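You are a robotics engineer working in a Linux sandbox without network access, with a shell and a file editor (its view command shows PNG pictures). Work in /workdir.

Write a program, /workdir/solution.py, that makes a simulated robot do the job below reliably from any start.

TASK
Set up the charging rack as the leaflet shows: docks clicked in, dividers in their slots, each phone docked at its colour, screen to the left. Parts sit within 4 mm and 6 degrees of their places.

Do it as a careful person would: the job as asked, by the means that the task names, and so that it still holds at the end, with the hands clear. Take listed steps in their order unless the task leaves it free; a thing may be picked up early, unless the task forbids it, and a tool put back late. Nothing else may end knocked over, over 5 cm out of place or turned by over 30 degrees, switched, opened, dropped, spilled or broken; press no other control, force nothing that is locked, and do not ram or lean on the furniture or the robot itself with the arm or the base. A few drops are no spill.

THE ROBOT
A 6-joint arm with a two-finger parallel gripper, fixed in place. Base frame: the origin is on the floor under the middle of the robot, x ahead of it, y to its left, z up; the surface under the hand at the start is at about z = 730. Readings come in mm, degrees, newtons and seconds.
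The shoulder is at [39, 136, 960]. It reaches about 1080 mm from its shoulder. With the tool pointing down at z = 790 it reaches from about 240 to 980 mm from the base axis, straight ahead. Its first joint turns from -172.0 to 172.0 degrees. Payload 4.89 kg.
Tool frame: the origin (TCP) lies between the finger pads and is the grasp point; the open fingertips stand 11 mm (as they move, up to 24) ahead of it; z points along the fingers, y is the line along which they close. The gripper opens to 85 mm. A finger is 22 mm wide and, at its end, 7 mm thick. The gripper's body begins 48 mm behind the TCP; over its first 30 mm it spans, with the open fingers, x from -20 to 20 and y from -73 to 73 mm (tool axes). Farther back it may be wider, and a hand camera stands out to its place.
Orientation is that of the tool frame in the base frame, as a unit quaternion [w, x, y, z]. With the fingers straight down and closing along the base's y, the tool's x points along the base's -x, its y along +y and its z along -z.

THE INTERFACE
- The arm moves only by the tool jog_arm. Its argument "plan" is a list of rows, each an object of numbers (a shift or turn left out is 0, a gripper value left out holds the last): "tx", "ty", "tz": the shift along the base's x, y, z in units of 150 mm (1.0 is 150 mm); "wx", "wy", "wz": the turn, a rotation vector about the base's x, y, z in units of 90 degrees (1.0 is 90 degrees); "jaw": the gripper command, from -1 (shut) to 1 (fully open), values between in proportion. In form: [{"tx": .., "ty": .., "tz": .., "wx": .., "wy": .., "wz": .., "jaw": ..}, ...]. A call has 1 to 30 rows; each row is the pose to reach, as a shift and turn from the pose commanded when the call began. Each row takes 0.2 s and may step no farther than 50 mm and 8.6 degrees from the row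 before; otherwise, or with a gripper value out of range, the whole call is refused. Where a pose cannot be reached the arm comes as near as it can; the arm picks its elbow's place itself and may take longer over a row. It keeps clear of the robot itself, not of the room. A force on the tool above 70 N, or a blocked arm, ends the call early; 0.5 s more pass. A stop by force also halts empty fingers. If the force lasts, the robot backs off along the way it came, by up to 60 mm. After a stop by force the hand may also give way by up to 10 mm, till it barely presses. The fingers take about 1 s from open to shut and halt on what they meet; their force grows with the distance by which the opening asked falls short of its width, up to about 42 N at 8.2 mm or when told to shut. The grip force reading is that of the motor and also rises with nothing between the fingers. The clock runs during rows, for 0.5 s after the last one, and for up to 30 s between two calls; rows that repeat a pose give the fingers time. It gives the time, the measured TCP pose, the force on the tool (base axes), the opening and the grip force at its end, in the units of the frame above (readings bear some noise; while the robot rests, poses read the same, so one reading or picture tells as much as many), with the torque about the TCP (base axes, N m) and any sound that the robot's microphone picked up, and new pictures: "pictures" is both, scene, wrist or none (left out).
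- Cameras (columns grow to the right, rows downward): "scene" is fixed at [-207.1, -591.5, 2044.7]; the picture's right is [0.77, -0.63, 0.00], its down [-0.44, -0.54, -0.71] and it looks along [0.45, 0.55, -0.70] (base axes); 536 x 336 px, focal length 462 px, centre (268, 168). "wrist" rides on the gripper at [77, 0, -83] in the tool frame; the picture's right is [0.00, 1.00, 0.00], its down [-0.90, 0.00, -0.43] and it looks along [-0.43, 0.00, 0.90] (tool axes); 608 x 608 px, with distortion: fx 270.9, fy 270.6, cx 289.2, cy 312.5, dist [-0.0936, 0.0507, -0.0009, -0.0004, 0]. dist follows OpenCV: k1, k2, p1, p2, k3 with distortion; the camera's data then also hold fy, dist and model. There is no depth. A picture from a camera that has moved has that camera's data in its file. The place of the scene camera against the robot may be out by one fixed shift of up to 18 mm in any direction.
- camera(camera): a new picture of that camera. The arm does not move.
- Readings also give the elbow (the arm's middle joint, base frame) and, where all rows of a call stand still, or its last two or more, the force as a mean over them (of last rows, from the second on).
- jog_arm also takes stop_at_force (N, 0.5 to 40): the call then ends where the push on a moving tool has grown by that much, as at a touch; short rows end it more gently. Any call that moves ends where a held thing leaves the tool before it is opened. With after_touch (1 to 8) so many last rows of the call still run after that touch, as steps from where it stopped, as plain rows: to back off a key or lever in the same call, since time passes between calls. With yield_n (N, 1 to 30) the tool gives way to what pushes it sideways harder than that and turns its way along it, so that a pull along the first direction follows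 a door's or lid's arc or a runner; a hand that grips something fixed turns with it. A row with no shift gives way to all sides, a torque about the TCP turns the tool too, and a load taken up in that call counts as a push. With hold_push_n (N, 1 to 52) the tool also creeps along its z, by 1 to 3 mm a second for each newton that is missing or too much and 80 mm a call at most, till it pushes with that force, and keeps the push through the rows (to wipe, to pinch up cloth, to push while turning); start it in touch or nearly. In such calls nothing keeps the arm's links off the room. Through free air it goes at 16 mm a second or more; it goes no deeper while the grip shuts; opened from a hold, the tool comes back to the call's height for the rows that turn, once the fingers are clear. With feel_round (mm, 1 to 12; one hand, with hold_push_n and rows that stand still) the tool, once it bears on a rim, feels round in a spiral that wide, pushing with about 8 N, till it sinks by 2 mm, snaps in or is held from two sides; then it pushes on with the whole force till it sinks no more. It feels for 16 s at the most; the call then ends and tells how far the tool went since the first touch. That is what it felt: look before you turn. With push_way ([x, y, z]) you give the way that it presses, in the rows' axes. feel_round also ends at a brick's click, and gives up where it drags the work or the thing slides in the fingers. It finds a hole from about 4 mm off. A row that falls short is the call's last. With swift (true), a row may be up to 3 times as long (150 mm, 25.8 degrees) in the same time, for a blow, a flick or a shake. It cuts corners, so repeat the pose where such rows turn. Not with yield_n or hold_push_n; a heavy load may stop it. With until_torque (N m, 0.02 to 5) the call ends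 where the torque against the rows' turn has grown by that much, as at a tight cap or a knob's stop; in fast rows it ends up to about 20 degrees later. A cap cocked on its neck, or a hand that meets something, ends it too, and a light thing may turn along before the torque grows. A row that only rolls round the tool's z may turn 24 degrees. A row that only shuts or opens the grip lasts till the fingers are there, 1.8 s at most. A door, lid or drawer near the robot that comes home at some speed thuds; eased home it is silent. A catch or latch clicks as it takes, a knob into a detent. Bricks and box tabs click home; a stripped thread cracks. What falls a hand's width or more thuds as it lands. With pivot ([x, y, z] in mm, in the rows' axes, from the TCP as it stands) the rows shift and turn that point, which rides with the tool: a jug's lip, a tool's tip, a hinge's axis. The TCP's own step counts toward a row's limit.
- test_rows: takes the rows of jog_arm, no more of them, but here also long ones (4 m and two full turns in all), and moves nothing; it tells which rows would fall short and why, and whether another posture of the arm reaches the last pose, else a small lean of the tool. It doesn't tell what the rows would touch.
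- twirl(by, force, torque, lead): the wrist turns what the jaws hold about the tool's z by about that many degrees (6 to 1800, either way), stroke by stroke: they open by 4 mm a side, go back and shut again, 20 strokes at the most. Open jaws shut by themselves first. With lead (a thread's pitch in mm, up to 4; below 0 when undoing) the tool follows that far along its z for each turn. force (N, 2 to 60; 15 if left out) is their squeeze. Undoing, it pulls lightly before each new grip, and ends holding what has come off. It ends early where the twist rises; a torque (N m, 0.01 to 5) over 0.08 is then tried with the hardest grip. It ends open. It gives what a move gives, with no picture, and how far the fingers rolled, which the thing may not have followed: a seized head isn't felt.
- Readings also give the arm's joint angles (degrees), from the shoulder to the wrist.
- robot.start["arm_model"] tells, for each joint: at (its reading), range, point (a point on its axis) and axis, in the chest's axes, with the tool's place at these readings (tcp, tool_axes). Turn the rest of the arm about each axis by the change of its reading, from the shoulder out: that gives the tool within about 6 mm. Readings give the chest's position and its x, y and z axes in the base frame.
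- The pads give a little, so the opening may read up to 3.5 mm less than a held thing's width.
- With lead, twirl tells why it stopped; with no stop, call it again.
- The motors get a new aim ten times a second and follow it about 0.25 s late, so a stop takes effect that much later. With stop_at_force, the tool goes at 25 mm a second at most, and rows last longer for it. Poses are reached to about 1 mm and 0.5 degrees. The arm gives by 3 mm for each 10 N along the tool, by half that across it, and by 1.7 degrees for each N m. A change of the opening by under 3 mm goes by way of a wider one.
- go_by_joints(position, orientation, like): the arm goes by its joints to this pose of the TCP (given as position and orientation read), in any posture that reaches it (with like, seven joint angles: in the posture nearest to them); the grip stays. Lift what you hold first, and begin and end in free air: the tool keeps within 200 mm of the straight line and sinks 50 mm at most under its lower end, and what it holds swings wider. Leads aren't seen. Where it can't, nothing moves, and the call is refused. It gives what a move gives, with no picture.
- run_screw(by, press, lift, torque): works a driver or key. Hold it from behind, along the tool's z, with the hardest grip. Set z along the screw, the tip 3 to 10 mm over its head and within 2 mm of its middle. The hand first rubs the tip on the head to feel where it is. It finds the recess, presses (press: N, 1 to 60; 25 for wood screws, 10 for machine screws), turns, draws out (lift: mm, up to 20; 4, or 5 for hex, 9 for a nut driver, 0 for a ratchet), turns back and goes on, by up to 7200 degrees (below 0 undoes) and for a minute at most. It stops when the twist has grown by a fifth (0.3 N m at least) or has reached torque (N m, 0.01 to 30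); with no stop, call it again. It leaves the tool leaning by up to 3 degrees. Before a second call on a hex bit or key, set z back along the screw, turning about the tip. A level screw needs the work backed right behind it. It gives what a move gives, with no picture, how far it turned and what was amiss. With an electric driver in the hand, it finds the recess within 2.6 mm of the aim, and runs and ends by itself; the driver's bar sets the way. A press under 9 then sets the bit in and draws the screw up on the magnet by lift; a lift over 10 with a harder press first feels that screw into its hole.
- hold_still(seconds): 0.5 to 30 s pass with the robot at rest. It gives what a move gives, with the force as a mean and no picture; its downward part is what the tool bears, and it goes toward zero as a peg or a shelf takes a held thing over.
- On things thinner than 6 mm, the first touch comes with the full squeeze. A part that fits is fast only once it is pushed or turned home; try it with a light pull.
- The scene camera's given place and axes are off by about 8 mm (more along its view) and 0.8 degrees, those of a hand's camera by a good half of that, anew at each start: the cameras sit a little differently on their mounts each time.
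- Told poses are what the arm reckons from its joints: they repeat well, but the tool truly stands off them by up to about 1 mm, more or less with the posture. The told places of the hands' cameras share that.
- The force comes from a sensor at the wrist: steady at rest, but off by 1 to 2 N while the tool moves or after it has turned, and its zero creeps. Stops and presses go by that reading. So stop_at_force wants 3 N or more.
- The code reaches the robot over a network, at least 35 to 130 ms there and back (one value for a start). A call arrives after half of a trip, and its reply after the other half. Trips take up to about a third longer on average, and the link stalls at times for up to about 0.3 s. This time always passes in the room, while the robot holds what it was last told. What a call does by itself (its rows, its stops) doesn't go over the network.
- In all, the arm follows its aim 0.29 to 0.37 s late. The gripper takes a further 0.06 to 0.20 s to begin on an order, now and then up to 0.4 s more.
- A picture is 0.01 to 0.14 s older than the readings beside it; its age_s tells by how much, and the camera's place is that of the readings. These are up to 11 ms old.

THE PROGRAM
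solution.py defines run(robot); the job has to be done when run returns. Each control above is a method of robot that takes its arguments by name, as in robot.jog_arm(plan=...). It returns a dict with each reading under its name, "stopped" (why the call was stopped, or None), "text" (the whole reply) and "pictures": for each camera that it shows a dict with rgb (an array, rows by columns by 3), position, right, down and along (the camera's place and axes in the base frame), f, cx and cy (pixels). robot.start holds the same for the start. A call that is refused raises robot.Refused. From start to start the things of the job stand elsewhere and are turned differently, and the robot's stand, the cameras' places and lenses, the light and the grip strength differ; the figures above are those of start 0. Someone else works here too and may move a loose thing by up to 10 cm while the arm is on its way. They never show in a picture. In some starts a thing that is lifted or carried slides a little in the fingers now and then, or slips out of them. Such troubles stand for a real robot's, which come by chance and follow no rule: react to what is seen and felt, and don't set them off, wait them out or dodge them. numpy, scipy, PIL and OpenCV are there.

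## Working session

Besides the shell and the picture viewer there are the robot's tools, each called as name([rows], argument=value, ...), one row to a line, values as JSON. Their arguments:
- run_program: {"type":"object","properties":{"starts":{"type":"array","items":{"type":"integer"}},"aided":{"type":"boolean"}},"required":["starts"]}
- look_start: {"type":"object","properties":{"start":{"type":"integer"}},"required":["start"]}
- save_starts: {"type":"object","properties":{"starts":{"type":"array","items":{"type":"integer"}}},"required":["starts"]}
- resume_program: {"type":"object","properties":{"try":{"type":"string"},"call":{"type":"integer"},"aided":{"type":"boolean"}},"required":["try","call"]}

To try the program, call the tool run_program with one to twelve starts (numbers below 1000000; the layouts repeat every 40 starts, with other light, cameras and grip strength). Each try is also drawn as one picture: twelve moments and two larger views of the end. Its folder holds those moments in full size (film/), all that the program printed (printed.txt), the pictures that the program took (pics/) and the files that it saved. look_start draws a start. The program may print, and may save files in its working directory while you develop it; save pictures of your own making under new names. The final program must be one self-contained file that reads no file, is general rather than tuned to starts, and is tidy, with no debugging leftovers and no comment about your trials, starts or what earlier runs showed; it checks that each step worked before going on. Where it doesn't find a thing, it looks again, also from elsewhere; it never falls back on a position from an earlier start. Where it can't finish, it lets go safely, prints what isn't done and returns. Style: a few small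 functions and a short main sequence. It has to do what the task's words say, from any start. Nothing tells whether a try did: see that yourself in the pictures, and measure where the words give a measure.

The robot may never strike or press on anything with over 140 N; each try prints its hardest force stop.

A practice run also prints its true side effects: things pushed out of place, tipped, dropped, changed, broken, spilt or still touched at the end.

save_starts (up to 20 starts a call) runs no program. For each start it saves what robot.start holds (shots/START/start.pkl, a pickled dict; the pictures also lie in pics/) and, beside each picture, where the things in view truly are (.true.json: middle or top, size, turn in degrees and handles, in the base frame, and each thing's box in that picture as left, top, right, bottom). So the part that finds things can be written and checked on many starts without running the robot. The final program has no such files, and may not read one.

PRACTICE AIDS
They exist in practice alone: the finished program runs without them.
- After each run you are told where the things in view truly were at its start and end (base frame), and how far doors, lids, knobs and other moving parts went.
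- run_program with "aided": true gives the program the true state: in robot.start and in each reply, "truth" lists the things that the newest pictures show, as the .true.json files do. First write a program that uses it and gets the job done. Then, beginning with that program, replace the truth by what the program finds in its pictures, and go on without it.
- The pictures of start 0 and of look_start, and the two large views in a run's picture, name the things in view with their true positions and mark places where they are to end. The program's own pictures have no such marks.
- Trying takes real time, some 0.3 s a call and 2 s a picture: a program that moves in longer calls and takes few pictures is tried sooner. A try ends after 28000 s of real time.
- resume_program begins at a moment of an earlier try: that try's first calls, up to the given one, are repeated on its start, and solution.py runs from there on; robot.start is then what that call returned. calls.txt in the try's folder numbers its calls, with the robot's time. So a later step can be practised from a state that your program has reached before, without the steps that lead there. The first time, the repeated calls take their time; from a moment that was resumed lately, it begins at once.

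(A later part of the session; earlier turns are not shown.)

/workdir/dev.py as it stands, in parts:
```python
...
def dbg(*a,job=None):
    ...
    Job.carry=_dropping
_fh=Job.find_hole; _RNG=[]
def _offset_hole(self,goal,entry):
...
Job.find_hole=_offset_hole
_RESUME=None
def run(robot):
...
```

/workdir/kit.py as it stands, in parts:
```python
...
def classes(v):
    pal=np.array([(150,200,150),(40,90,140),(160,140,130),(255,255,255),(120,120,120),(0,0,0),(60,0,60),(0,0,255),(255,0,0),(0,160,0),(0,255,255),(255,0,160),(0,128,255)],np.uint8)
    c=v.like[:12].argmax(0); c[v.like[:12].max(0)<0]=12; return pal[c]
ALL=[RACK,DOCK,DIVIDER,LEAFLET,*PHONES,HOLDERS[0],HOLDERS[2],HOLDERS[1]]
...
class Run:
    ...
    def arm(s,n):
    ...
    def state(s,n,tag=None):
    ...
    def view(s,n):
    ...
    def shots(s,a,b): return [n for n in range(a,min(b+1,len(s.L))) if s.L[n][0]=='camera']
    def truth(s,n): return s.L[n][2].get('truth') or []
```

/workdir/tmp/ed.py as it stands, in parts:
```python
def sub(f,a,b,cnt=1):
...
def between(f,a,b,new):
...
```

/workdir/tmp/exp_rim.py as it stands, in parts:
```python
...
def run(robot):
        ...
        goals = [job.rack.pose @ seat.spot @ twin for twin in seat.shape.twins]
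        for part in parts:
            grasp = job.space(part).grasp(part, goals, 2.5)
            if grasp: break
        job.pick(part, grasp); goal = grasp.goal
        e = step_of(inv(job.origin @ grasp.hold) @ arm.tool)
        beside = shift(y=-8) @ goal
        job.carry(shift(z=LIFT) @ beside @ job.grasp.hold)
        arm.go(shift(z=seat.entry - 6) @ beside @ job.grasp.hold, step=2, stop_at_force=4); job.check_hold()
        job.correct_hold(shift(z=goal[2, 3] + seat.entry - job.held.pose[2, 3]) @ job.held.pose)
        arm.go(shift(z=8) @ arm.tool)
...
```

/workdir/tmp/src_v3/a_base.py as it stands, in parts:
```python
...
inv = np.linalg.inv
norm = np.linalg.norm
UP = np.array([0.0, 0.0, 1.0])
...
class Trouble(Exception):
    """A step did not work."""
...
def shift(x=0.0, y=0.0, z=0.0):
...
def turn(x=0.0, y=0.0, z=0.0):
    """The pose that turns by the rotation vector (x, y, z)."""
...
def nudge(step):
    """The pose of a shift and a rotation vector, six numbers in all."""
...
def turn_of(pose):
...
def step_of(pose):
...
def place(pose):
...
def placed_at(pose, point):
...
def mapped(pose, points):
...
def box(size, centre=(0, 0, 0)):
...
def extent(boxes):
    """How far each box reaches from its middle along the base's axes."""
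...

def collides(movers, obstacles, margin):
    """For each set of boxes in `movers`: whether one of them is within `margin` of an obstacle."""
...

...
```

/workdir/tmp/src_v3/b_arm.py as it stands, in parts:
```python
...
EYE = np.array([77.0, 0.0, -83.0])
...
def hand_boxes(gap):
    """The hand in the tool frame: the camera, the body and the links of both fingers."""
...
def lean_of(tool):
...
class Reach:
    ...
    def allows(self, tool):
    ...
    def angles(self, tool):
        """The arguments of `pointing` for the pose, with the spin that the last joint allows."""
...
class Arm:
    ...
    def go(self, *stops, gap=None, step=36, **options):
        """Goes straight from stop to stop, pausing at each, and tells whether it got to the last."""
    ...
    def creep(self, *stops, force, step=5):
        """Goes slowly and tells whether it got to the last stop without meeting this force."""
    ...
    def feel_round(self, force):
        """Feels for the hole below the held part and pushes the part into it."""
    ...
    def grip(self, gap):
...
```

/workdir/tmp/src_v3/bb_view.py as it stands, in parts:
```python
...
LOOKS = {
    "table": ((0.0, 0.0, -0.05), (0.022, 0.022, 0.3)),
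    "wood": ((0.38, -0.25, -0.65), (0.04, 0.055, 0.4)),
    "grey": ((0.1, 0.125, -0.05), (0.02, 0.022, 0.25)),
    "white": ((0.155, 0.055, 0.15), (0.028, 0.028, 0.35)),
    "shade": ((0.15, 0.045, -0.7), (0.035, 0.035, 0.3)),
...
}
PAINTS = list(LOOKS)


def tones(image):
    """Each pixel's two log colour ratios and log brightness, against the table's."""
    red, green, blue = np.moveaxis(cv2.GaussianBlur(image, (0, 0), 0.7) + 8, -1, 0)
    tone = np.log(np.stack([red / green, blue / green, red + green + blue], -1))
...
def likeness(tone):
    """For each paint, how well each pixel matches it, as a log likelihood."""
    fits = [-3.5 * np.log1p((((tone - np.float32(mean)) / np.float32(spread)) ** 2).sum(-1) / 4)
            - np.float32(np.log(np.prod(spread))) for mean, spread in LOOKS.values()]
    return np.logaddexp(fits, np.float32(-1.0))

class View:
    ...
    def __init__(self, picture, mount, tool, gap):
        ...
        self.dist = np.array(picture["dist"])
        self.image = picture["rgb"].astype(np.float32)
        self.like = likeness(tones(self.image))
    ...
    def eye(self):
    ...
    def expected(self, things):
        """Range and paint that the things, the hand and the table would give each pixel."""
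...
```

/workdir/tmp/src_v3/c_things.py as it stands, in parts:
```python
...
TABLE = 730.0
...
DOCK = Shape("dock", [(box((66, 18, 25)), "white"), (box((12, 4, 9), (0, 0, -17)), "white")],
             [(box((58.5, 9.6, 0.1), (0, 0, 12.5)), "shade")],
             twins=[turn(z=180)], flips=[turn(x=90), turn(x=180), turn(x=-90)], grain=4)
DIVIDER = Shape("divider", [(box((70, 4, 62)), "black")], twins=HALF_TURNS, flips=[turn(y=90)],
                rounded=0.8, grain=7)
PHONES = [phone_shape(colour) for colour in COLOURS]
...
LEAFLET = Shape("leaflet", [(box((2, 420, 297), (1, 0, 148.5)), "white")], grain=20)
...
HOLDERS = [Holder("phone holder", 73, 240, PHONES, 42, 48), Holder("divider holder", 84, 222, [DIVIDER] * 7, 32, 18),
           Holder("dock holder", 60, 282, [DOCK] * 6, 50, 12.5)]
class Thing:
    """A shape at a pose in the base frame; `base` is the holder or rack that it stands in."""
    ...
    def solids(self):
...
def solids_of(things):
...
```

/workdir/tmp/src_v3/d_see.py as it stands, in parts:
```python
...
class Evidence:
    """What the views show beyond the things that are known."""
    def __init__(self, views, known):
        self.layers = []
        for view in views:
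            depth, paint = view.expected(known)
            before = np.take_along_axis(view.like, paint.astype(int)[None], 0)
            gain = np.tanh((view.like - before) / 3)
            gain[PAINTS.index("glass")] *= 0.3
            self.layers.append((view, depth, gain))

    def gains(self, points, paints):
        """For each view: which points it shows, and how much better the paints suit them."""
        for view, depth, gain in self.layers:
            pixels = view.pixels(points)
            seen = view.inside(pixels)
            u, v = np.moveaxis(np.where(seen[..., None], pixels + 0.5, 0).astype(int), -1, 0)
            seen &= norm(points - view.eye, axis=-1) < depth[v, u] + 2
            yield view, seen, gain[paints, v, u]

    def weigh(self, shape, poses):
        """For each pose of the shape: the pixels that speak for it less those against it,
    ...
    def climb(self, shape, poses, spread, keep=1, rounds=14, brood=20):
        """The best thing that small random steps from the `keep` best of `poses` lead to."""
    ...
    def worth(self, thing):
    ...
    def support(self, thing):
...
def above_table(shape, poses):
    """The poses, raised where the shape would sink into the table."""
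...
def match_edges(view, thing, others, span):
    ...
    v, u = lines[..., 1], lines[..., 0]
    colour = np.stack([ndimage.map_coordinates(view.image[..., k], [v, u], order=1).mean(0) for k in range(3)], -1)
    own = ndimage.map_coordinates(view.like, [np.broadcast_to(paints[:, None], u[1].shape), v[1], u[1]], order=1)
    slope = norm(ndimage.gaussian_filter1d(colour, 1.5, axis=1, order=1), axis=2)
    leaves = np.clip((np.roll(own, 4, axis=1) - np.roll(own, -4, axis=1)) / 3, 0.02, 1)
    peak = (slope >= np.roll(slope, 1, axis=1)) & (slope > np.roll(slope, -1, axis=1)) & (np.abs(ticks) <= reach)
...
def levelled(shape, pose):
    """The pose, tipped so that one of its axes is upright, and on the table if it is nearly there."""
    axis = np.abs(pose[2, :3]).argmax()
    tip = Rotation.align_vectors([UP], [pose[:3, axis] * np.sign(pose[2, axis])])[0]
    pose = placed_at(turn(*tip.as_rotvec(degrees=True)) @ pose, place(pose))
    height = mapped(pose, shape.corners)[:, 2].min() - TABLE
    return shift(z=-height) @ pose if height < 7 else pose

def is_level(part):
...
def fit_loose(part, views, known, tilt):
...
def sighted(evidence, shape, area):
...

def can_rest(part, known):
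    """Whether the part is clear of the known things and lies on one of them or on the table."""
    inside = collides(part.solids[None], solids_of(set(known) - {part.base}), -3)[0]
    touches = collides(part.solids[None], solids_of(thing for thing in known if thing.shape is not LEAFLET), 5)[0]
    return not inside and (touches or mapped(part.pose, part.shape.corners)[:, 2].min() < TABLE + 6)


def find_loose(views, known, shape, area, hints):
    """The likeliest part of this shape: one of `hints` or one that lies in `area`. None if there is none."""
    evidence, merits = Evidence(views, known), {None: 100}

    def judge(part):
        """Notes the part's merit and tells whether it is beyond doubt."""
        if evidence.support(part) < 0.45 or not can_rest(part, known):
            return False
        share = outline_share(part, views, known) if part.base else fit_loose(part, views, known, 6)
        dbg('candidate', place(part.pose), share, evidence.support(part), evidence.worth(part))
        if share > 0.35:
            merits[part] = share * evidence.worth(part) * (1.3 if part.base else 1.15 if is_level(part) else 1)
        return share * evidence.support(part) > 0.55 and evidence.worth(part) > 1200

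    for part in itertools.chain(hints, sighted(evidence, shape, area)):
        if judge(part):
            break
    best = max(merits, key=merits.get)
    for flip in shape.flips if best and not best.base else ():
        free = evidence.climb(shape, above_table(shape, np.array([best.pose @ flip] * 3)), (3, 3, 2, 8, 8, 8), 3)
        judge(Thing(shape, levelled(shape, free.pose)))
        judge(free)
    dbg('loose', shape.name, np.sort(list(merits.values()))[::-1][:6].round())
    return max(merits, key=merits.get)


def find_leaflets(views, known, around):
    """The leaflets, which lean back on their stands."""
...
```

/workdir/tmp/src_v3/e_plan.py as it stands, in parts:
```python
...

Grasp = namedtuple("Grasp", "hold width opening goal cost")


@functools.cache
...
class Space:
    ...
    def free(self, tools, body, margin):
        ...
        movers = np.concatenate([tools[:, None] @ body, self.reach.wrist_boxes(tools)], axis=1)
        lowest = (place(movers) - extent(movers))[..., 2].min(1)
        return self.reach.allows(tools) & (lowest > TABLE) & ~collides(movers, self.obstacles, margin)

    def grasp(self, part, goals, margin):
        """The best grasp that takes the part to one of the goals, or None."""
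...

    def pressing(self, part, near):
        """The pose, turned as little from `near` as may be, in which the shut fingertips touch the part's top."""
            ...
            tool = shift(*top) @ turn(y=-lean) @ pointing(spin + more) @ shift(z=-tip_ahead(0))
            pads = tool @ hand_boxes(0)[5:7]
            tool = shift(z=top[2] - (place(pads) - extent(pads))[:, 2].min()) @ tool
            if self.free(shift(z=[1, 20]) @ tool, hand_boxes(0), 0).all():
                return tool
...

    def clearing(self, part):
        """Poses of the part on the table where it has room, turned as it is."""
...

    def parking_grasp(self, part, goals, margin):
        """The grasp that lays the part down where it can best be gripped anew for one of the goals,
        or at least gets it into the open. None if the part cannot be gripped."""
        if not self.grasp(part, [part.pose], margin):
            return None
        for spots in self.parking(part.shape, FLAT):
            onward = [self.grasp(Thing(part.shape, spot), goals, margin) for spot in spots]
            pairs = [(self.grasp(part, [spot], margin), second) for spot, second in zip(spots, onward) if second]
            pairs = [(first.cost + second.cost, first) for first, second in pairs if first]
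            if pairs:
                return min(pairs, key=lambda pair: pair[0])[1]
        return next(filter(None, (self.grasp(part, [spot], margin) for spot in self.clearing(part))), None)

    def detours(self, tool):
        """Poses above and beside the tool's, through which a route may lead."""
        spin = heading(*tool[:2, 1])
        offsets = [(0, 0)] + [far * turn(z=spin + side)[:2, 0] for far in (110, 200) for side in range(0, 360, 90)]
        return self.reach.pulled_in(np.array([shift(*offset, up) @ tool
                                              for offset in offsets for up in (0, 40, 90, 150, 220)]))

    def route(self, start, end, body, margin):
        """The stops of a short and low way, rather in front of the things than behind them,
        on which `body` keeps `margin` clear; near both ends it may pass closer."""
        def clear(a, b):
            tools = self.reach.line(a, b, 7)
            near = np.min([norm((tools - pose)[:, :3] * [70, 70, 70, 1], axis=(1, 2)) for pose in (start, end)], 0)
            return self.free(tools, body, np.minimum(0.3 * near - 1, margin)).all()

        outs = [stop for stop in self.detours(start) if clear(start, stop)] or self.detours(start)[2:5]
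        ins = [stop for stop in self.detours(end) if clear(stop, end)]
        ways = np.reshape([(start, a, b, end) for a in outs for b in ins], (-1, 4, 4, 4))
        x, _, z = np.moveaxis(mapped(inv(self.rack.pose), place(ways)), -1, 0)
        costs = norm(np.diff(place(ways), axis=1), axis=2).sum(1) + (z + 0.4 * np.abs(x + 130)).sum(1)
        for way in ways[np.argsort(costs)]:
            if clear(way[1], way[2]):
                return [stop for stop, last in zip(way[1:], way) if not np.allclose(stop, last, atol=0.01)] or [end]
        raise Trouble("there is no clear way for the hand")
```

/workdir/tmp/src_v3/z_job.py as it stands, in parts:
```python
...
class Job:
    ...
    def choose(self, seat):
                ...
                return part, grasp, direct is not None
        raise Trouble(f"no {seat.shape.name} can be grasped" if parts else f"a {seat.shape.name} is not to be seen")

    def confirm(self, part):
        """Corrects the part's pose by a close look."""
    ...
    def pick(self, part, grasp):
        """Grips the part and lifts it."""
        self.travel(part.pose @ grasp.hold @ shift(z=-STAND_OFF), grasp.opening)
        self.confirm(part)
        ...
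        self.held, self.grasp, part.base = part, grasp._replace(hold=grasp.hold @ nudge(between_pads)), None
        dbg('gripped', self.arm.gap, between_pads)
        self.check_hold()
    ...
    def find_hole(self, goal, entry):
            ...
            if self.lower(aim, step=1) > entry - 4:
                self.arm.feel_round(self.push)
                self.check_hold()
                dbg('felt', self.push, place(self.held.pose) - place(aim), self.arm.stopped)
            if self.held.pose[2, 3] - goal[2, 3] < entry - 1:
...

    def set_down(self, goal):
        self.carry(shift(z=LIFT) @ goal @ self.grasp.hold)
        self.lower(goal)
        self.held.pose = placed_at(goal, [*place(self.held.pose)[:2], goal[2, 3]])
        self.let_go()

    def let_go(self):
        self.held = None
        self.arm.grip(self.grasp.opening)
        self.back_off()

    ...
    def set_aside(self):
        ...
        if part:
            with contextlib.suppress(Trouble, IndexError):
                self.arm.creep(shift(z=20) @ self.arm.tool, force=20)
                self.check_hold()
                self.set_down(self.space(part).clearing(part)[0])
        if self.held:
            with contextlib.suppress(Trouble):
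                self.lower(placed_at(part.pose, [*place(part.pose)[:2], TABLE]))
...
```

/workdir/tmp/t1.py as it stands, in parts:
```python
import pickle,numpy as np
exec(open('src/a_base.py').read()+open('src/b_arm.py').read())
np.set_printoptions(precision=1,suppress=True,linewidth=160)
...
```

```bash
cd /workdir && cat > tmp/e1.py <<'EOF'
import sys; sys.path.insert(0,'tmp')
from ed import *
J='src/z_job.py'
sub(J,"self.arm.feel_round(self.push)","self.arm.feel_round(TOUCH)")
sub(J,"dbg('felt', self.push, ","dbg('felt', ")
between('dev.py',"_fh=Job.find_hole","_RESUME=None","")
V='src/bb_view.py'
sub(V,'''    return np.logaddexp(fits, np.float32(-1.0))''','''    return np.logaddexp(fits, np.float32(-1.0))''')
EOF
python tmp/e1.py; cat > tmp/h1.py <<'EOF'
import os; os.environ['UPTO']='z'
from kit import *
import kit
kit.dbg=lambda *a,**k:None
np.set_printoptions(precision=2,suppress=True,linewidth=200)
R=Run('015_start201'); n=276
m=[x[0] for x in R.S if x[1]=='reviewed' and x[0]>=n][0]; T=R.state(m,'reviewed')[0]
print(m,R.shots(n-30,n))
views=[R.view(k) for k in R.shots(n-17,n)]
print([ (t['name'],t['centre'],t['yaw'],t['tilt']) for k in R.shots(n-17,n)[-1:] for t in R.truth(k) if 'divider' in t['name']])
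H=[t for t in T if t.shape is HOLDERS[1]][0]
print([place(t.pose) for t in T if t.base is H])
for look in (LOOKS['black'],((.14,.07,-1.1),(.06,.06,.5)),((.15,.07,-1.1),(.05,.05,.4))):
    LOOKS['black']=look
    views=[R.view(k) for k in R.shots(n-17,n)]; E=Evidence(views,T)
    for s in H.shape.places:
        p=Thing(DIVIDER,H.pose@s,H); print(place(p.pose),'%.2f %.0f'%(E.support(p),E.worth(p)),[round(Evidence([v],T).support(p),2) for v in views])
EOF
./py tmp/h1.py
```

```text
314 [251, 262, 264, 266, 268, 270, 272, 274, 276]
[('black divider', [469.0, -95.0, 766.0], 14.0, 0), ('black divider', [499.0, -87.0, 766.0], 14.0, 2), ('black divider', [580.0, 170.0, 770.0], 90.0, 0), ('black divider', [580.0, 219.0, 770.0], 90.0, 3), ('black divider', [580.0, 270.0, 770.0], 90.0, 0), ('black divider', [580.0, 320.0, 770.0], 90.0, 0), ('black divider', [580.0, 371.0, 770.0], 90.0, 3)]
[array([470.71, -95.81, 765.78])]
[470.71 -95.81 765.78] 0.01 5 [np.float64(0.0), np.float64(0.0), np.float64(0.0), np.float64(0.0), np.float64(0.0), np.float64(0.03), np.float64(0.0), np.float64(-0.0)]
[501.77 -88.09 765.82] 0.26 936 [np.float64(0.68), np.float64(0.0), np.float64(0.6), np.float64(0.0), np.float64(0.0), np.float64(0.39), np.float64(-0.09), np.float64(-0.29)]
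[532.82 -80.37 765.87] -0.96 -4392 [np.float64(-0.86), np.float64(0.0), np.float64(-0.68), np.float64(0.0), np.float64(0.0), np.float64(-0.95), np.float64(-0.95), np.float64(-0.9)]
[563.88 -72.65 765.91] -0.97 -5131 [np.float64(-0.83), np.float64(0.0), np.float64(-0.63), np.float64(0.0), np.float64(0.0), np.float64(-0.95), np.float64(-0.96), np.float64(-0.93)]
[594.93 -64.93 765.96] -0.97 -6097 [np.float64(-0.91), np.float64(-0.76), np.float64(-0.66), np.float64(0.0), np.float64(0.0), np.float64(-0.94), np.float64(-0.97), np.float64(-0.95)]
[625.99 -57.21 766.  ] -0.96 -6425 [np.float64(-0.94), np.float64(-0.77), np.float64(-0.73), np.float64(0.0), np.float64(0.0), np.float64(-0.92), np.float64(-0.97), np.float64(-0.93)]
[657.04 -49.49 766.04] -0.92 -6061 [np.float64(-0.83), np.float64(-0.76), np.float64(-0.78), np.float64(0.0), np.float64(0.0), np.float64(-0.89), np.float64(-0.9), np.float64(-0.96)]
[470.71 -95.81 765.78] 0.01 5 [np.float64(0.0), np.float64(0.0), np.float64(0.0), np.float64(0.0), np.float64(0.0), np.float64(0.03), np.float64(0.0), np.float64(-0.0)]
[501.77 -88.09 765.82] 0.27 977 [np.float64(0.7), np.float64(0.0), np.float64(0.61), np.float64(0.0), np.float64(0.0), np.float64(0.39), np.float64(-0.09), np.float64(-0.27)]
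[532.82 -80.37 765.87] -0.95 -4374 [np.float64(-0.86), np.float64(0.0), np.float64(-0.66), np.float64(0.0), np.float64(0.0), np.float64(-0.95), np.float64(-0.95), np.float64(-0.89)]
[563.88 -72.65 765.91] -0.96 -5116 [np.float64(-0.83), np.float64(0.0), np.float64(-0.62), np.float64(0.0), np.float64(0.0), np.float64(-0.95), np.float64(-0.96), np.float64(-0.93)]
[594.93 -64.93 765.96] -0.97 -6076 [np.float64(-0.9), np.float64(-0.76), np.float64(-0.65), np.float64(0.0), np.float64(0.0), np.float64(-0.94), np.float64(-0.97), np.float64(-0.94)]
[625.99 -57.21 766.  ] -0.96 -6402 [np.float64(-0.94), np.float64(-0.77), np.float64(-0.73), np.float64(0.0), np.float64(0.0), np.float64(-0.91), np.float64(-0.97), np.float64(-0.93)]
[657.04 -49.49 766.04] -0.92 -6003 [np.float64(-0.81), np.float64(-0.76), np.float64(-0.77), np.float64(0.0), np.float64(0.0), np.float64(-0.88), np.float64(-0.9), np.float64(-0.96)]
[470.71 -95.81 765.78] 0.01 5 [np.float64(0.0), np.float64(0.0), np.float64(0.0), np.float64(0.0), np.float64(0.0), np.float64(0.03), np.float64(0.0), np.float64(-0.0)]
[501.77 -88.09 765.82] 0.26 948 [np.float64(0.68), np.float64(0.0), np.float64(0.59), np.float64(0.0), np.float64(0.0), np.float64(0.39), np.float64(-0.09), np.float64(-0.29)]
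[532.82 -80.37 765.87] -0.96 -4398 [np.float64(-0.86), np.float64(0.0), np.float64(-0.67), np.float64(0.0), np.float64(0.0), np.float64(-0.95), np.float64(-0.95), np.float64(-0.9)]
[563.88 -72.65 765.91] -0.97 -5138 [np.float64(-0.84), np.float64(0.0), np.float64(-0.63), np.float64(0.0), np.float64(0.0), np.float64(-0.95), np.float64(-0.96), np.float64(-0.93)]
[594.93 -64.93 765.96] -0.97 -6104 [np.float64(-0.91), np.float64(-0.76), np.float64(-0.66), np.float64(0.0), np.float64(0.0), np.float64(-0.94), np.float64(-0.97), np.float64(-0.95)]
[625.99 -57.21 766.  ] -0.96 -6436 [np.float64(-0.94), np.float64(-0.77), np.float64(-0.73), np.float64(0.0), np.float64(0.0), np.float64(-0.92), np.float64(-0.97), np.float64(-0.93)]
[657.04 -49.49 766.04] -0.93 -6139 [np.float64(-0.84), np.float64(-0.76), np.float64(-0.78), np.float64(0.0), np.float64(0.0), np.float64(-0.89), np.float64(-0.91), np.float64(-0.96)]
```

```bash
cd /workdir && ./py tmp/p4.py 015_start271 218; ./py tmp/p4.py 015_start206 276; tail -30 runs/015_start271/debug.txt | cut -c1-220; ls runs/015_start271 runs/015_start271/film
```

```text
dock [839.8 612.9 753.2] [[0.32, -0.86, 0.39], [0.94, 0.34, -0.01], [-0.12, 0.37, 0.92]]
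  width 18.0 4170 reach 0 0 
  width 34.0 0 reach 0 0 
  width 66.0 4170 reach 663 661 {'rack0': 437, 'phone holder1': 190, 'blue phone2': 613, 'yellow phone3': 595, 'purple phone4': 250, 'red phone5': 58, 'dock holder16': 21, 'dock17': 377, 'dock18': 377, 'dock19': 377, 'dock24': 348, 'table': 466, 'of': 661, 'free': 42}
dock [847.  714.  737.6] [[-0.75, 0.67, -0.01], [0.07, 0.09, 0.99], [0.66, 0.74, -0.11]]
  width 18.0 0 reach 0 0 
  width 34.0 4150 reach 0 0 
  width 66.0 4298 reach 486 486 {'rack0': 280, 'phone holder1': 162, 'yellow phone3': 478, 'purple phone4': 292, 'red phone5': 238, 'green phone7': 486, 'dock holder16': 168, 'dock17': 400, 'dock18': 400, 'dock19': 400, 'dock23': 400, 'table': 341, 'of': 486, 'free': 0}
dock [958.9 255.6 770.3] [[-0.48, -0.03, -0.88], [0.12, 0.99, -0.1], [0.87, -0.15, -0.47]]
  width 18.0 4346 reach 1709 1651 {'rack0': 32, 'divider holder8': 29, 'divider10': 9, 'divider11': 87, 'divider12': 93, 'divider13': 27, 'leaflet20': 551, 'dock24': 47, 'table': 15, 'of': 551, 'free': 0}
  width 34.0 3494 reach 0 0 
  width 66.0 1040 reach 1040 1040 {'rack0': 456, 'divider holder8': 520, 'divider10': 177, 'divider11': 520, 'divider12': 520, 'divider13': 450, 'divider14': 434, 'divider15': 324, 'leaflet20': 520, 'dock24': 86, 'table': 346, 'of': 520, 'free': 0}
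[208 t=634.1 cpu=249] review yellow phone [587.19 654.4  795.97] 0.72
[208 t=634.1 cpu=249] review purple phone [625.35 671.93 795.98] 0.78
[208 t=634.1 cpu=250] review red phone [663.52 689.46 795.99] 0.58
[208 t=634.1 cpu=250] review white phone [701.69 707.   796.  ] 0.5
[208 t=634.1 cpu=250] review green phone [739.85 724.53 796.01] 0.64
[208 t=634.1 cpu=251] review divider [666.84  93.42 765.97] 0.82
[208 t=634.1 cpu=251] review divider [697.9  101.11 765.97] 0.78
[208 t=634.1 cpu=251] review divider [728.96 108.79 765.97] 0.81
[208 t=634.1 cpu=252] review divider [760.02 116.48 765.98] 0.88
[208 t=634.1 cpu=252] review divider [791.09 124.17 765.98] 0.82
[208 t=634.1 cpu=253] review divider [822.15 131.86 765.98] 0.8
[208 t=634.1 cpu=253] review divider [853.21 139.55 765.98] 0.83
[208 t=634.1 cpu=253] review dock [839.79 612.91 753.2 ] 0.96
[208 t=634.1 cpu=253] reviewed
[208 t=634.1 cpu=260] TROUBLE no dock can be grasped
[218 t=664.5 cpu=263] review blue phone [549.02 636.87 795.96] 0.4
[218 t=664.5 cpu=264] review yellow phone [587.19 654.4  795.97] 0.71
[218 t=664.5 cpu=264] review purple phone [625.35 671.93 795.98] 0.79
[218 t=664.5 cpu=264] review red phone [663.52 689.46 795.99] 0.58
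[218 t=664.5 cpu=265] review white phone [701.69 707.   796.  ] 0.5
[218 t=664.5 cpu=265] review green phone [739.85 724.53 796.01] 0.65
[218 t=664.5 cpu=265] review divider [666.84  93.42 765.97] 0.82
[218 t=664.5 cpu=266] review divider [697.9  101.11 765.97] 0.8
[218 t=664.5 cpu=266] review divider [728.96 108.79 765.97] 0.83
[218 t=664.5 cpu=266] review divider [760.02 116.48 765.98] 0.87
[218 t=664.5 cpu=267] review divider [791.09 124.17 765.98] 0.85
[218 t=664.5 cpu=267] review divider [822.15 131.86 765.98] 0.79
[218 t=664.5 cpu=267] review divider [853.21 139.55 765.98] 0.83
[218 t=664.5 cpu=268] review dock [839.79 612.91 753.2 ] 0.96
[218 t=664.5 cpu=268] reviewed
runs/015_start271:
calls.txt
debug.txt
film
film.png
log.pkl
pics
printed.txt
solution.py
state.pkl

runs/015_start271/film:
00_0s.png
01_27s.png
02_83s.png
03_101s.png
04_134s.png
05_197s.png
06_251s.png
07_298s.png
08_379s.png
09_458s.png
10_591s.png
11_674s.png
```

look_start(start=31)

```text
time: 0.0
position: [550.4, -20.9, 1071.6]
orientation: [0.001, 0.0, 1.0, 0.0]
ft_force: [0.0, 0.0, 0.0]
torque: [0.0, 0.0, 0.0]
finger_gap: 85.3
grasp_force: 0.0
joint angles: [-18.3, -1.9, 0.0, 102.3, 100.5, 89.9, -18.4]
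elbow: [49.1, 10.9, 1385.0]
chest position: [0.1, -0.1, 960.0]
chest axes: [[1.0, 0.0, 0.0], [0.0, 1.0, 0.0], [0.0, 0.0, 1.0]]
pictures: runs/016_start31/pics/000_scene.png, runs/016_start31/pics/000_wrist.png
```

View /workdir/runs/015_start271/film.png

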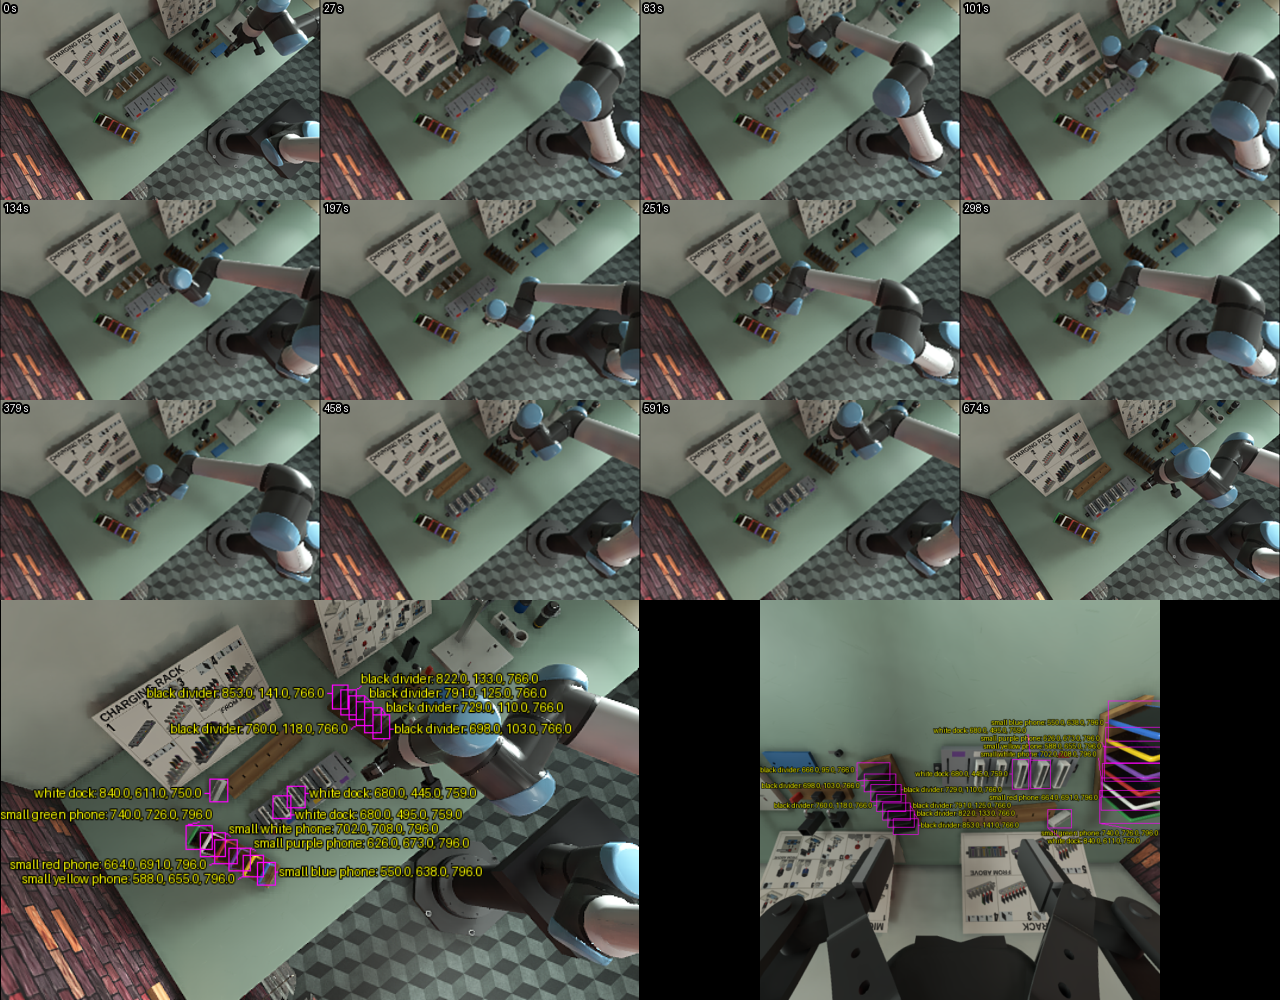

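```bash
cd /workdir && cat > tmp/e2.py <<'EOF'
import sys; sys.path.insert(0,'tmp')
from ed import *
V='src/bb_view.py'; D='src/d_see.py'; P='src/e_plan.py'; J='src/z_job.py'; A='src/a_base.py'
# memory
sub(V,'PAINTS = list(LOOKS)\n','PAINTS = list(LOOKS)\nCLEARLY = 24   # this much more likeness speaks clearly for a paint\n')
sub(V,"cv2.GaussianBlur(image, (0, 0), 0.7)","cv2.GaussianBlur(np.float32(image), (0, 0), 0.7)")
sub(V,'as a log likelihood."""','as a scaled log likelihood."""')
sub(V,"    return np.logaddexp(fits, np.float32(-1.0))","    return np.int8(np.rint(np.logaddexp(fits, np.float32(-1.0)) * CLEARLY / 3))")
sub(V,'picture["rgb"].astype(np.float32)','picture["rgb"]')
between(D,"        self.layers = []","    def weigh",'''        self.layers = []
        for view in views:
            depth, paint = view.expected(known)
            self.layers.append((view, depth, np.take_along_axis(view.like, paint.astype(int)[None], 0)[0]))

    def gains(self, points, paints):
        """For each view: which points it shows, and how much better the paints suit them."""
        weights = np.where(paints == PAINTS.index("glass"), 0.3, 1)
        for view, depth, before in self.layers:
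            pixels = view.pixels(points)
            seen = view.inside(pixels)
            u, v = np.moveaxis(np.where(seen[..., None], pixels + 0.5, 0).astype(int), -1, 0)
            seen &= norm(points - view.eye, axis=-1) < depth[v, u] + 2
            yield view, seen, weights * np.tanh(np.float32(view.like[paints, v, u] - before[v, u]) / CLEARLY)

''')
sub(D,"""    colour = np.stack([ndimage.map_coordinates(view.image[..., k], [v, u], order=1).mean(0) for k in range(3)], -1)
    own = ndimage.map_coordinates(view.like, [np.broadcast_to(paints[:, None], u[1].shape), v[1], u[1]], order=1)
""","""    sample = functools.partial(ndimage.map_coordinates, output=float, order=1)
    colour = np.stack([sample(view.image[..., k], [v, u]).mean(0) for k in range(3)], -1)
    own = sample(view.like, [np.broadcast_to(paints[:, None], u[1].shape), v[1], u[1]])
""")
sub(D,"np.roll(own, -4, axis=1)) / 3, 0.02, 1)","np.roll(own, -4, axis=1)) / CLEARLY, 0.02, 1)")
# loose parts
between(D,"def can_rest","def find_leaflets",'''def can_rest(part, known):
    """Whether the part's core is clear of the known things, and it lies on one of them or on the table."""
    core = part.solids[None, :1] @ box((1, 1, 1))
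    inside = collides(core, solids_of(known), -1)[0]
    touches = collides(part.solids[None], solids_of(thing for thing in known if thing.shape is not LEAFLET), 5)[0]
    return not inside and (touches or mapped(part.pose, part.shape.corners)[:, 2].min() < TABLE + 6)


def find_loose(views, known, shape, area, hints):
    """The likeliest part of this shape: one of `hints` or one that lies in `area`. None if there is none."""
    evidence, merits, shares = Evidence(views, known), {}, {}

    def judge(part):
        """Notes the part's merit and tells whether it is beyond doubt."""
        if evidence.support(part) < (0.1 if part.base else 0.35) or not can_rest(part, known):
            return False
        shares[part] = outline_share(part, views, known) if part.base else fit_loose(part, views, known, 6)
        merits[part] = shares[part] * evidence.worth(part) * (1.3 if part.base else 1.15 if is_level(part) else 1)
        dbg('candidate', place(part.pose), shares[part], evidence.support(part), evidence.worth(part))
        return shares[part] * evidence.support(part) > 0.55 and evidence.worth(part) > 1200

    certain = any(map(judge, itertools.chain(hints, sighted(evidence, shape, area))))
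    leaders = sorted(merits, key=merits.get, reverse=True)[:1 if certain else 2]
    for pose in (part.pose @ flip for part in leaders if not part.base for flip in shape.flips):
        free = evidence.climb(shape, above_table(shape, np.array([pose] * 3)), (3, 3, 2, 8, 8, 8), 3)
        judge(Thing(shape, levelled(shape, free.pose)))
        judge(free)
    dbg('loose', shape.name, np.sort(list(merits.values()))[::-1][:6].round())
    return max((part for part in merits if shares[part] > 0.35 and merits[part] > 100), key=merits.get, default=None)


''')
# planner
sub(A,"def collides(",'''def lowest(boxes):
    """The height of the lowest corner of a set of boxes."""
    return (place(boxes) - extent(boxes))[..., 2].min(-1)


def righting(axis):
    """The shortest rotation vector that makes `axis` point up."""
    return Rotation.align_vectors([UP], [axis])[0].as_rotvec(degrees=True)


def collides(''')
sub(D,'''    tip = Rotation.align_vectors([UP], [pose[:3, axis] * np.sign(pose[2, axis])])[0]
    pose = placed_at(turn(*tip.as_rotvec(degrees=True)) @ pose, place(pose))
    height = mapped(pose, shape.corners)[:, 2].min() - TABLE
''','''    pose = placed_at(turn(*righting(pose[:3, axis] * np.sign(pose[2, axis]))) @ pose, place(pose))
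    height = lowest(pose @ shape.solids) - TABLE
''')
sub(D,"mapped(part.pose, part.shape.corners)[:, 2].min() < TABLE + 6","lowest(part.solids) < TABLE + 6")
sub(P,'''        lowest = (place(movers) - extent(movers))[..., 2].min(1)
        return self.reach.allows(tools) & (lowest > TABLE) &''','''        return self.reach.allows(tools) & (lowest(movers) > TABLE) &''')
sub(P,'''            pads = tool @ hand_boxes(0)[5:7]
            tool = shift(z=top[2] - (place(pads) - extent(pads))[:, 2].min()) @ tool
''','''            tool = shift(z=top[2] - lowest(tool @ hand_boxes(0))) @ tool
''')
sub(P,'''
Grasp = namedtuple("Grasp", "hold width opening goal cost")
''','''# Turns that the closing fingers may give a part which cannot be gripped square.
SKEWS = [np.eye(4), *(turn(*angle * axis) for angle in (12, -12, 24, -24) for axis in np.eye(3))]

Grasp = namedtuple("Grasp", "hold skew width opening goal cost")
''')
between(P,"    def grasp(self","    def pressing",'''    def grasp(self, part, goals, margin, skew=SKEWS[0]):
        """The best grasp that takes the part to one of the goals, or None."""
        holds, widths, openings, costs = holds_of(part.shape)
        picks = part.pose @ skew @ holds
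        upright = np.flatnonzero((lean_of(picks) < MAX_LEAN) & self.reach.allows(picks))
        holds, widths, openings, costs, picks = (a[upright] for a in (holds, widths, openings, costs, picks))
        puts = np.array(goals)[:, None] @ holds
        for tools in (picks, puts):
            lean, camera = lean_of(tools), place(tools) + tools[..., :3, :3] @ EYE
            away = norm((camera - self.front)[..., :2], axis=-1)
            costs = costs + np.where(lean < MAX_LEAN, 0.4 * lean + lean ** 2 / 70 + 0.15 * away, np.inf)
        ranked = np.argsort(costs, axis=None)[:np.isfinite(costs).sum()]
        for batch in np.array_split(ranked, len(ranked) // 200 + 1):
            goal, k = np.unravel_index(batch, costs.shape)
            for end, (back, up) in itertools.product(range(2), ((0, 0), (STAND_OFF, 0), (25, 0), (0, LIFT), (0, 20))):
                if len(k):
                    tools = shift(z=up) @ (picks[k], puts[goal, k])[end] @ shift(z=-back)
                    hands = np.array([closing_hand(*sizes) for sizes in zip(widths[k], openings[k])])
                    free = self.free(tools, hands, margin)
                    goal, k = goal[free], k[free]
            for g, i in zip(goal, k):
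                if not collides(picks[i] @ hand_boxes(openings[i])[None], part.solids, 1.5)[0]:
                    return Grasp(holds[i], skew, widths[i], openings[i], goals[g], costs[g, i])
        return None

''')
between(P,"    def clearing(self","    def detours",'''    def parking_grasp(self, part, goals, margin):
        """The grasp that lays the part down where it can best be gripped anew for one of the goals, or None."""
        if not self.grasp(part, [part.pose], margin):
            return None
        for spots in self.parking(part.shape, FLAT):
            onward = [self.grasp(Thing(part.shape, spot), goals, margin) for spot in spots]
            pairs = [(self.grasp(part, [spot], margin), second) for spot, second in zip(spots, onward) if second]
            pairs = [(first.cost + second.cost, first) for first, second in pairs if first]
            if pairs:
                return min(pairs, key=lambda pair: pair[0])[1]
        return None

    def clearing(self, shape, pose):
        """Sets of poses in the open for a part that is turned like `pose`: first
        lying flat, then only tipped toward that, so that it lies down when it is let go."""
        tip = righting(pose[:3, 1] * np.copysign(1, pose[2, 1]))
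        for share in (1, 0.6, 0.4, 0):
            turns = turn(z=np.arange(0, 360, 90)) @ turn(*share * tip) @ placed_at(pose, 0)
            yield from filter(len, self.parking(shape, turns))

    def clearing_grasp(self, part):
        """A grasp, askew if need be, that gets the part into the open, or None."""
        grasps = (self.grasp(part, spots, 0.5, skew) for skew in SKEWS
                  if self.grasp(part, [part.pose @ skew], 0.5, skew)
                  for spots in self.clearing(part.shape, part.pose @ skew))
        return next(filter(None, grasps), None)

    def resting_place(self, part, grasp):
        """A pose in the open at which the held part can be let go."""
        for spots in self.clearing(part.shape, part.pose):
            tools = spots @ grasp.hold
            free = self.free(tools, closing_hand(grasp.width, grasp.opening), 10) & (lean_of(tools) < MAX_LEAN)
            if free.any():
                return spots[free][0]
        raise Trouble(f"there is no room for the {part.shape.name}")

''')
between(J,"        raise Trouble(f\"no {seat.shape.name} can be grasped\"","    def confirm",'''        for part in parts:
            grasp = self.space(part).clearing_grasp(part)
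            if grasp:
                return part, grasp, False
        if parts:
            self.lose(parts[0], "cannot be grasped")
        raise Trouble(f"a {seat.shape.name} is not to be seen")

''')
between(J,"        self.travel(part.pose @ grasp.hold @ shift(z=-STAND_OFF)","        dbg('gripped'",'''        self.travel(part.pose @ grasp.skew @ grasp.hold @ shift(z=-STAND_OFF), grasp.opening)
        self.confirm(part)
        square, self.grasp = part.pose @ grasp.skew @ grasp.hold, grasp
        # For a thin part on the table the fingertips go right down to the table.
        spare = lowest(square @ hand_boxes(grasp.width)) - TABLE
        tool = shift(z=-spare) @ square if spare < 4 else square
        self.arm.go(tool @ shift(z=20 - STAND_OFF))
        if not self.arm.creep(tool, force=10, step=4) and norm(place(tool) - place(self.arm.tool)) > 3:
            self.back_off()
            self.lose(part, "is not free to grip")
        self.arm.grip(grasp.width - 10)
        between_pads = step_of(inv(square) @ self.arm.tool) * [1, 0, 1, 0, 1, 0]
        self.held, self.grasp, part.base = part, grasp._replace(hold=grasp.hold @ nudge(between_pads)), None
''')
between(J,"    def set_down(self","    def let_go",'''    def set_down(self, goal):
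        part = self.held
        self.carry(shift(z=LIFT) @ goal @ self.grasp.hold)
        self.lower(goal)
        part.pose = placed_at(goal, [*place(part.pose)[:2], goal[2, 3]])
        self.let_go()
        if not is_level(part):
            self.lose(part, "has been laid over")

''')
sub(J,'''            with contextlib.suppress(Trouble, IndexError):''','''            with contextlib.suppress(Trouble):''')
sub(J,"self.set_down(self.space(part).clearing(part)[0])","self.set_down(self.space(part).resting_place(part, self.grasp))")
sub('kit.py',"c=v.like[:12].argmax(0)","c=v.like[:12].argmax(0)")
EOF
python tmp/e2.py; cat > tmp/p5.py <<'EOF'
import os; os.environ['UPTO']='z'
from kit import *
import kit
kit.dbg=lambda *a,**k:None
np.set_printoptions(precision=1,suppress=True,linewidth=200)
for arg in sys.argv[1:]:
    d,n=arg.split(':'); R=Run(d); T=R.state(int(n))[0]
    for part in [t for t in T if t.base is None and t.shape in (DOCK,DIVIDER,*PHONES)]:
        t0=time.time(); S=Space(R.reach,T[0],[t for t in T if t is not part]); g=S.clearing_grasp(part)
        print(arg,part.shape.name,place(part.pose),'%.0fs'%(time.time()-t0),g and (turn_of(g.skew),g.width,g.opening,place(g.hold),'pick',R.reach.angles(part.pose@g.skew@g.hold),'put',R.reach.angles(g.goal@g.hold),place(g.goal),g.goal[2,:3].round(2).tolist()))
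EOF
grep -n "TROUBLE\|\] grasp" runs/015_start265/debug.txt | tail -12 | cut -c1-200; ./py tmp/p5.py 015_start271:218 015_start206:276
```

```text
542:[797 t=2747.3 cpu=892] grasp white phone [500.29 320.12 773.07] False 9.0 25.0 [24.62  0.   42.6 ] [-1.27  0.82 -0.12] [-1.27  0.82 -0.12]
547:[807 t=2785.4 cpu=908] grasp white phone [500.82 321.03 773.07] False 9.0 25.0 [24.62  0.   42.6 ] [-1.27  0.82 -0.12] [-1.27  0.82 -0.12]
552:[817 t=2823.8 cpu=924] grasp white phone [500.4  320.71 773.07] False 9.0 25.0 [24.62  0.   42.6 ] [-1.27  0.82 -0.12] [-1.27  0.82 -0.12]
557:[827 t=2863.8 cpu=948] grasp white phone [500.91 321.04 773.07] False 9.0 25.0 [24.62  0.   42.6 ] [-1.27  0.82 -0.12] [-1.27  0.82 -0.12]
562:[837 t=2910.3 cpu=949] TROUBLE the white phone cannot be turned the right way
577:[847 t=2930.0 cpu=976] grasp white phone [500.55 320.27 773.07] False 9.0 25.0 [24.62  0.   42.6 ] [-1.27  0.82 -0.12] [-1.27  0.82 -0.12]
582:[857 t=2981.9 cpu=992] grasp white phone [500.56 320.87 773.07] False 9.0 25.0 [24.62  0.   42.6 ] [-1.27  0.82 -0.12] [-1.27  0.82 -0.12]
587:[867 t=3021.3 cpu=1015] grasp white phone [501.04 320.67 773.07] False 9.0 25.0 [24.62  0.   42.6 ] [-1.27  0.82 -0.12] [-1.27  0.82 -0.12]
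592:[877 t=3067.4 cpu=1034] grasp white phone [500.71 320.07 773.07] False 9.0 25.0 [24.62  0.   42.6 ] [-1.27  0.82 -0.12] [-1.27  0.82 -0.12]
597:[887 t=3110.3 cpu=1056] grasp white phone [500.62 320.71 773.07] False 9.0 25.0 [24.62  0.   42.6 ] [-1.27  0.82 -0.12] [-1.27  0.82 -0.12]
602:[897 t=3155.6 cpu=1077] grasp white phone [500.27 320.94 773.07] False 9.0 25.0 [24.62  0.   42.6 ] [-1.27  0.82 -0.12] [-1.27  0.82 -0.12]
607:[907 t=3199.5 cpu=1078] TROUBLE the white phone cannot be turned the right way
015_start271:218 dock [839.8 612.9 753.2] 2s (array([ 0., 12.,  0.]), np.float64(66.0), np.float64(82.0), array([ -0. , -11.3,  16. ]), 'pick', array([ 24.1,  38.7, -11.9]), 'put', array([121., -50.,  -0.]), array([499.7, 418.6, 739. ]), [-0.0, -1.0, -0.0])
015_start206:276 dock [847.  714.  737.6] 2s None
015_start206:276 dock [958.9 255.6 770.3] 2s (array([12.,  0.,  0.]), np.float64(34.0), np.float64(50.0), array([ -7.2, -16.8,  -4.5]), 'pick', array([55.1, 43.9, 29.4]), 'put', array([ 45.6, -30. ,   0. ]), array([499.8, 370.3, 739. ]), [0.0, -1.0, 0.0])
```

```bash
cd /workdir && sed -i 's/c=v.like\[:12\].argmax(0)/c=v.like[:12].argmax(0)/' kit.py && (./py tmp/l1.py 014_start201:25 014_start206:25 014_start219:25 014_start242:25:316:393 014_start250:25:319 014_start277:25 012_start179:75:110 > tmp/l1a.txt 2>&1 &) ; timeout 560 ./py tmp/l1.py 015_start179 015_start206 015_start201 015_start251 > tmp/l1b.txt 2>&1; cat tmp/l1a.txt tmp/l1b.txt | cut -c1-200
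```

```text
014_start201 25    => dock [620.7 435.3 746.8] lean 0 err [0.3 1.7 0.2] 0 6s
014_start206 25    => dock [860.7 622.6 738.9] lean 90 err [ 0.3 -1.6  0.1] 90 6s
014_start219 25    => dock [882.3  99.1 738.9] lean 90 7s
   => dock [881.9 445.8 747. ] lean 0 err [ 0.1 -0.8  0. ] 0 6s
014_start242 25    => dock [821.3 404.3 747.9] lean 24 err [-0.3 -1.3  0.1] 24 7s
   => dock [849.7  79.6 747.3] lean 22 6s
014_start242 316    => divider [501.  242.4 731.3] lean 89 err [-0.  -1.4  0.7] 90 6s
014_start242 393    => divider [500.9 270.3 760.8] lean 0 err [ 0.1 -1.3  0.2] 180 12s
014_start250 25    => dock [793.8 165.7 747.1] lean 0 5s
   => dock [750.3 537.9 741. ] lean 93 err [ 0.7  1.1 -2. ] 90 7s
014_start250 319    => divider [500.1 317.9 760.8] lean 0 err [-0.1  0.1  0.2] 0 17s
014_start277 25    => dock [896.4 576.6 738.9] lean 90 err [0.6 0.4 0.1] 90 7s
   => dock [788.2 583.4 746.9] lean 0 err [0.8 0.6 0.1] 0 6s
   => dock [844.8 232.2 746.4] lean 0 6s
012_start179 75    => dock [536.8 268.  740.3] lean 95 14s
012_start179 110    => dock [515.1 276.7 739. ] lean 90 12s
```

```bash
cd /workdir && for r in 015_start179 015_start206 015_start201 015_start251 015_start263 015_start265 015_start242; do echo $r; grep "TROUBLE\|reviewed\|EMULATED" runs/$r/debug.txt | sed 's/t=[0-9.]* cpu=[0-9]*//' | cut -c1-60 | tr '\n' ' '; echo; done
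```

```text
015_start179
[34 ] EMULATED DROP dock 0.32 [830.9 426.  812.9] [36 ] TROUBLE the dock is not in the fingers [54 ] reviewed [80 ] TROUBLE the dock is not in the fingers [98 ] reviewed [193 ] reviewed [218 ] EMULATED DROP divider 0.05 [756.9  41.1 853.3] [220 ] TROUBLE the divider is not in the fingers [278 ] reviewed [362 ] TROUBLE a divider is not to be seen [372 ] reviewed [389 ] TROUBLE the divider does not go home [447 ] reviewed [447 ] TROUBLE a divider is not to be seen [497 ] reviewed [497 ] TROUBLE a divider is not to be seen [547 ] reviewed [547 ] TROUBLE a divider is not to be seen [597 ] reviewed [597 ] TROUBLE a divider is not to be seen [647 ] reviewed [647 ] TROUBLE a divider is not to be seen [697 ] reviewed 
015_start206
[27 ] TROUBLE the dock has moved [45 ] reviewed [105 ] EMULATED DROP dock 0.78 [704.3 353.3 818.2] [107 ] TROUBLE the dock is not in the fingers [125 ] reviewed [127 ] TROUBLE the dock has moved [184 ] reviewed [201 ] TROUBLE the dock does not go home [219 ] reviewed [236 ] TROUBLE no dock can be grasped [246 ] reviewed [246 ] TROUBLE no dock can be grasped [256 ] reviewed [256 ] TROUBLE no dock can be grasped [266 ] reviewed [266 ] TROUBLE no dock can be grasped [276 ] reviewed 
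015_start201
[51 ] EMULATED DROP dock 0.0 [700.8 289.7 816.7] [53 ] TROUBLE the dock is not in the fingers [71 ] reviewed [164 ] reviewed [258 ] EMULATED DROP divider 0.0 [500.4 -87.5 842.6] [260 ] TROUBLE the divider is not in the fingers [314 ] reviewed [331 ] TROUBLE a divider is not to be seen [379 ] reviewed [379 ] TROUBLE a divider is not to be seen [427 ] reviewed [427 ] TROUBLE a divider is not to be seen [475 ] reviewed [475 ] TROUBLE a divider is not to be seen [523 ] reviewed [523 ] TROUBLE a divider is not to be seen [571 ] reviewed [571 ] TROUBLE a divider is not to be seen [619 ] reviewed [619 ] TROUBLE a divider is not to be seen [667 ] reviewed 
015_start251
[68 ] EMULATED DROP dock 0.57 [699.3 382.2 856.6] [70 ] TROUBLE the dock is not in the fingers [88 ] reviewed [176 ] reviewed [202 ] EMULATED DROP divider 0.81 [700.9 383.1 881.1] [204 ] TROUBLE the divider is not in the fingers 
015_start263
[118 ] EMULATED DROP dock 0.33 [830.9 233.4 816.6] [120 ] TROUBLE the dock is not in the fingers [138 ] reviewed [157 ] TROUBLE the dock is not in the fingers [175 ] reviewed [202 ] reviewed [244 ] EMULATED DROP divider 0.2 [688.7 194.3 874. ] [246 ] TROUBLE the divider is not in the fingers [264 ] reviewed [281 ] TROUBLE the divider is not in the fingers [299 ] reviewed [306 ] TROUBLE the divider is not in the fingers [324 ] reviewed [341 ] TROUBLE the divider is not in the fingers [359 ] reviewed [366 ] TROUBLE the divider is not in the fingers [384 ] reviewed [391 ] TROUBLE the divider is not in the fingers [409 ] reviewed [416 ] TROUBLE the divider is not in the fingers [434 ] reviewed [441 ] TROUBLE the divider is not in the fingers [459 ] reviewed 
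015_start265
[62 ] EMULATED DROP dock 0.0 [830.3 154.1 807.4] [64 ] TROUBLE the dock is not in the fingers [82 ] reviewed [177 ] reviewed [268 ] EMULATED DROP divider 0.0 [819.5  10.8 841.2] [270 ] TROUBLE the divider is not in the fingers [288 ] reviewed [330 ] reviewed [407 ] EMULATED DROP phone 0.87 [754.3 239.6 930.8] [409 ] TROUBLE the white phone is not in the fingers [427 ] reviewed [487 ] TROUBLE the white phone cannot be turned the right wa [497 ] reviewed [557 ] TROUBLE the white phone cannot be turned the right wa [567 ] reviewed [627 ] TROUBLE the white phone cannot be turned the right wa [637 ] reviewed [697 ] TROUBLE the white phone cannot be turned the right wa [707 ] reviewed [767 ] TROUBLE the white phone cannot be turned the right wa [777 ] reviewed [837 ] TROUBLE the white phone cannot be turned the right wa [847 ] reviewed [907 ] TROUBLE the white phone cannot be turned the right wa [917 ] reviewed 
015_start242
[51 ] EMULATED DROP dock 0.0 [849.   73.3 808.9] [53 ] TROUBLE the dock is not in the fingers [71 ] reviewed [165 ] reviewed [208 ] EMULATED DROP divider 0.6 [683.4 210.1 883.9] [210 ] TROUBLE the divider is not in the fingers [228 ] reviewed [245 ] TROUBLE the divider is not in the fingers [263 ] reviewed [270 ] TROUBLE the divider is not in the fingers [288 ] reviewed [295 ] TROUBLE the divider is not in the fingers [313 ] reviewed [406 ] reviewed [432 ] EMULATED DROP phone 0.77 [574.9 346.5 948.2] [434 ] TROUBLE the blue phone is not in the fingers [452 ] reviewed [471 ] TROUBLE the blue phone does not go home [505 ] reviewed [604 ] reviewed 
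```

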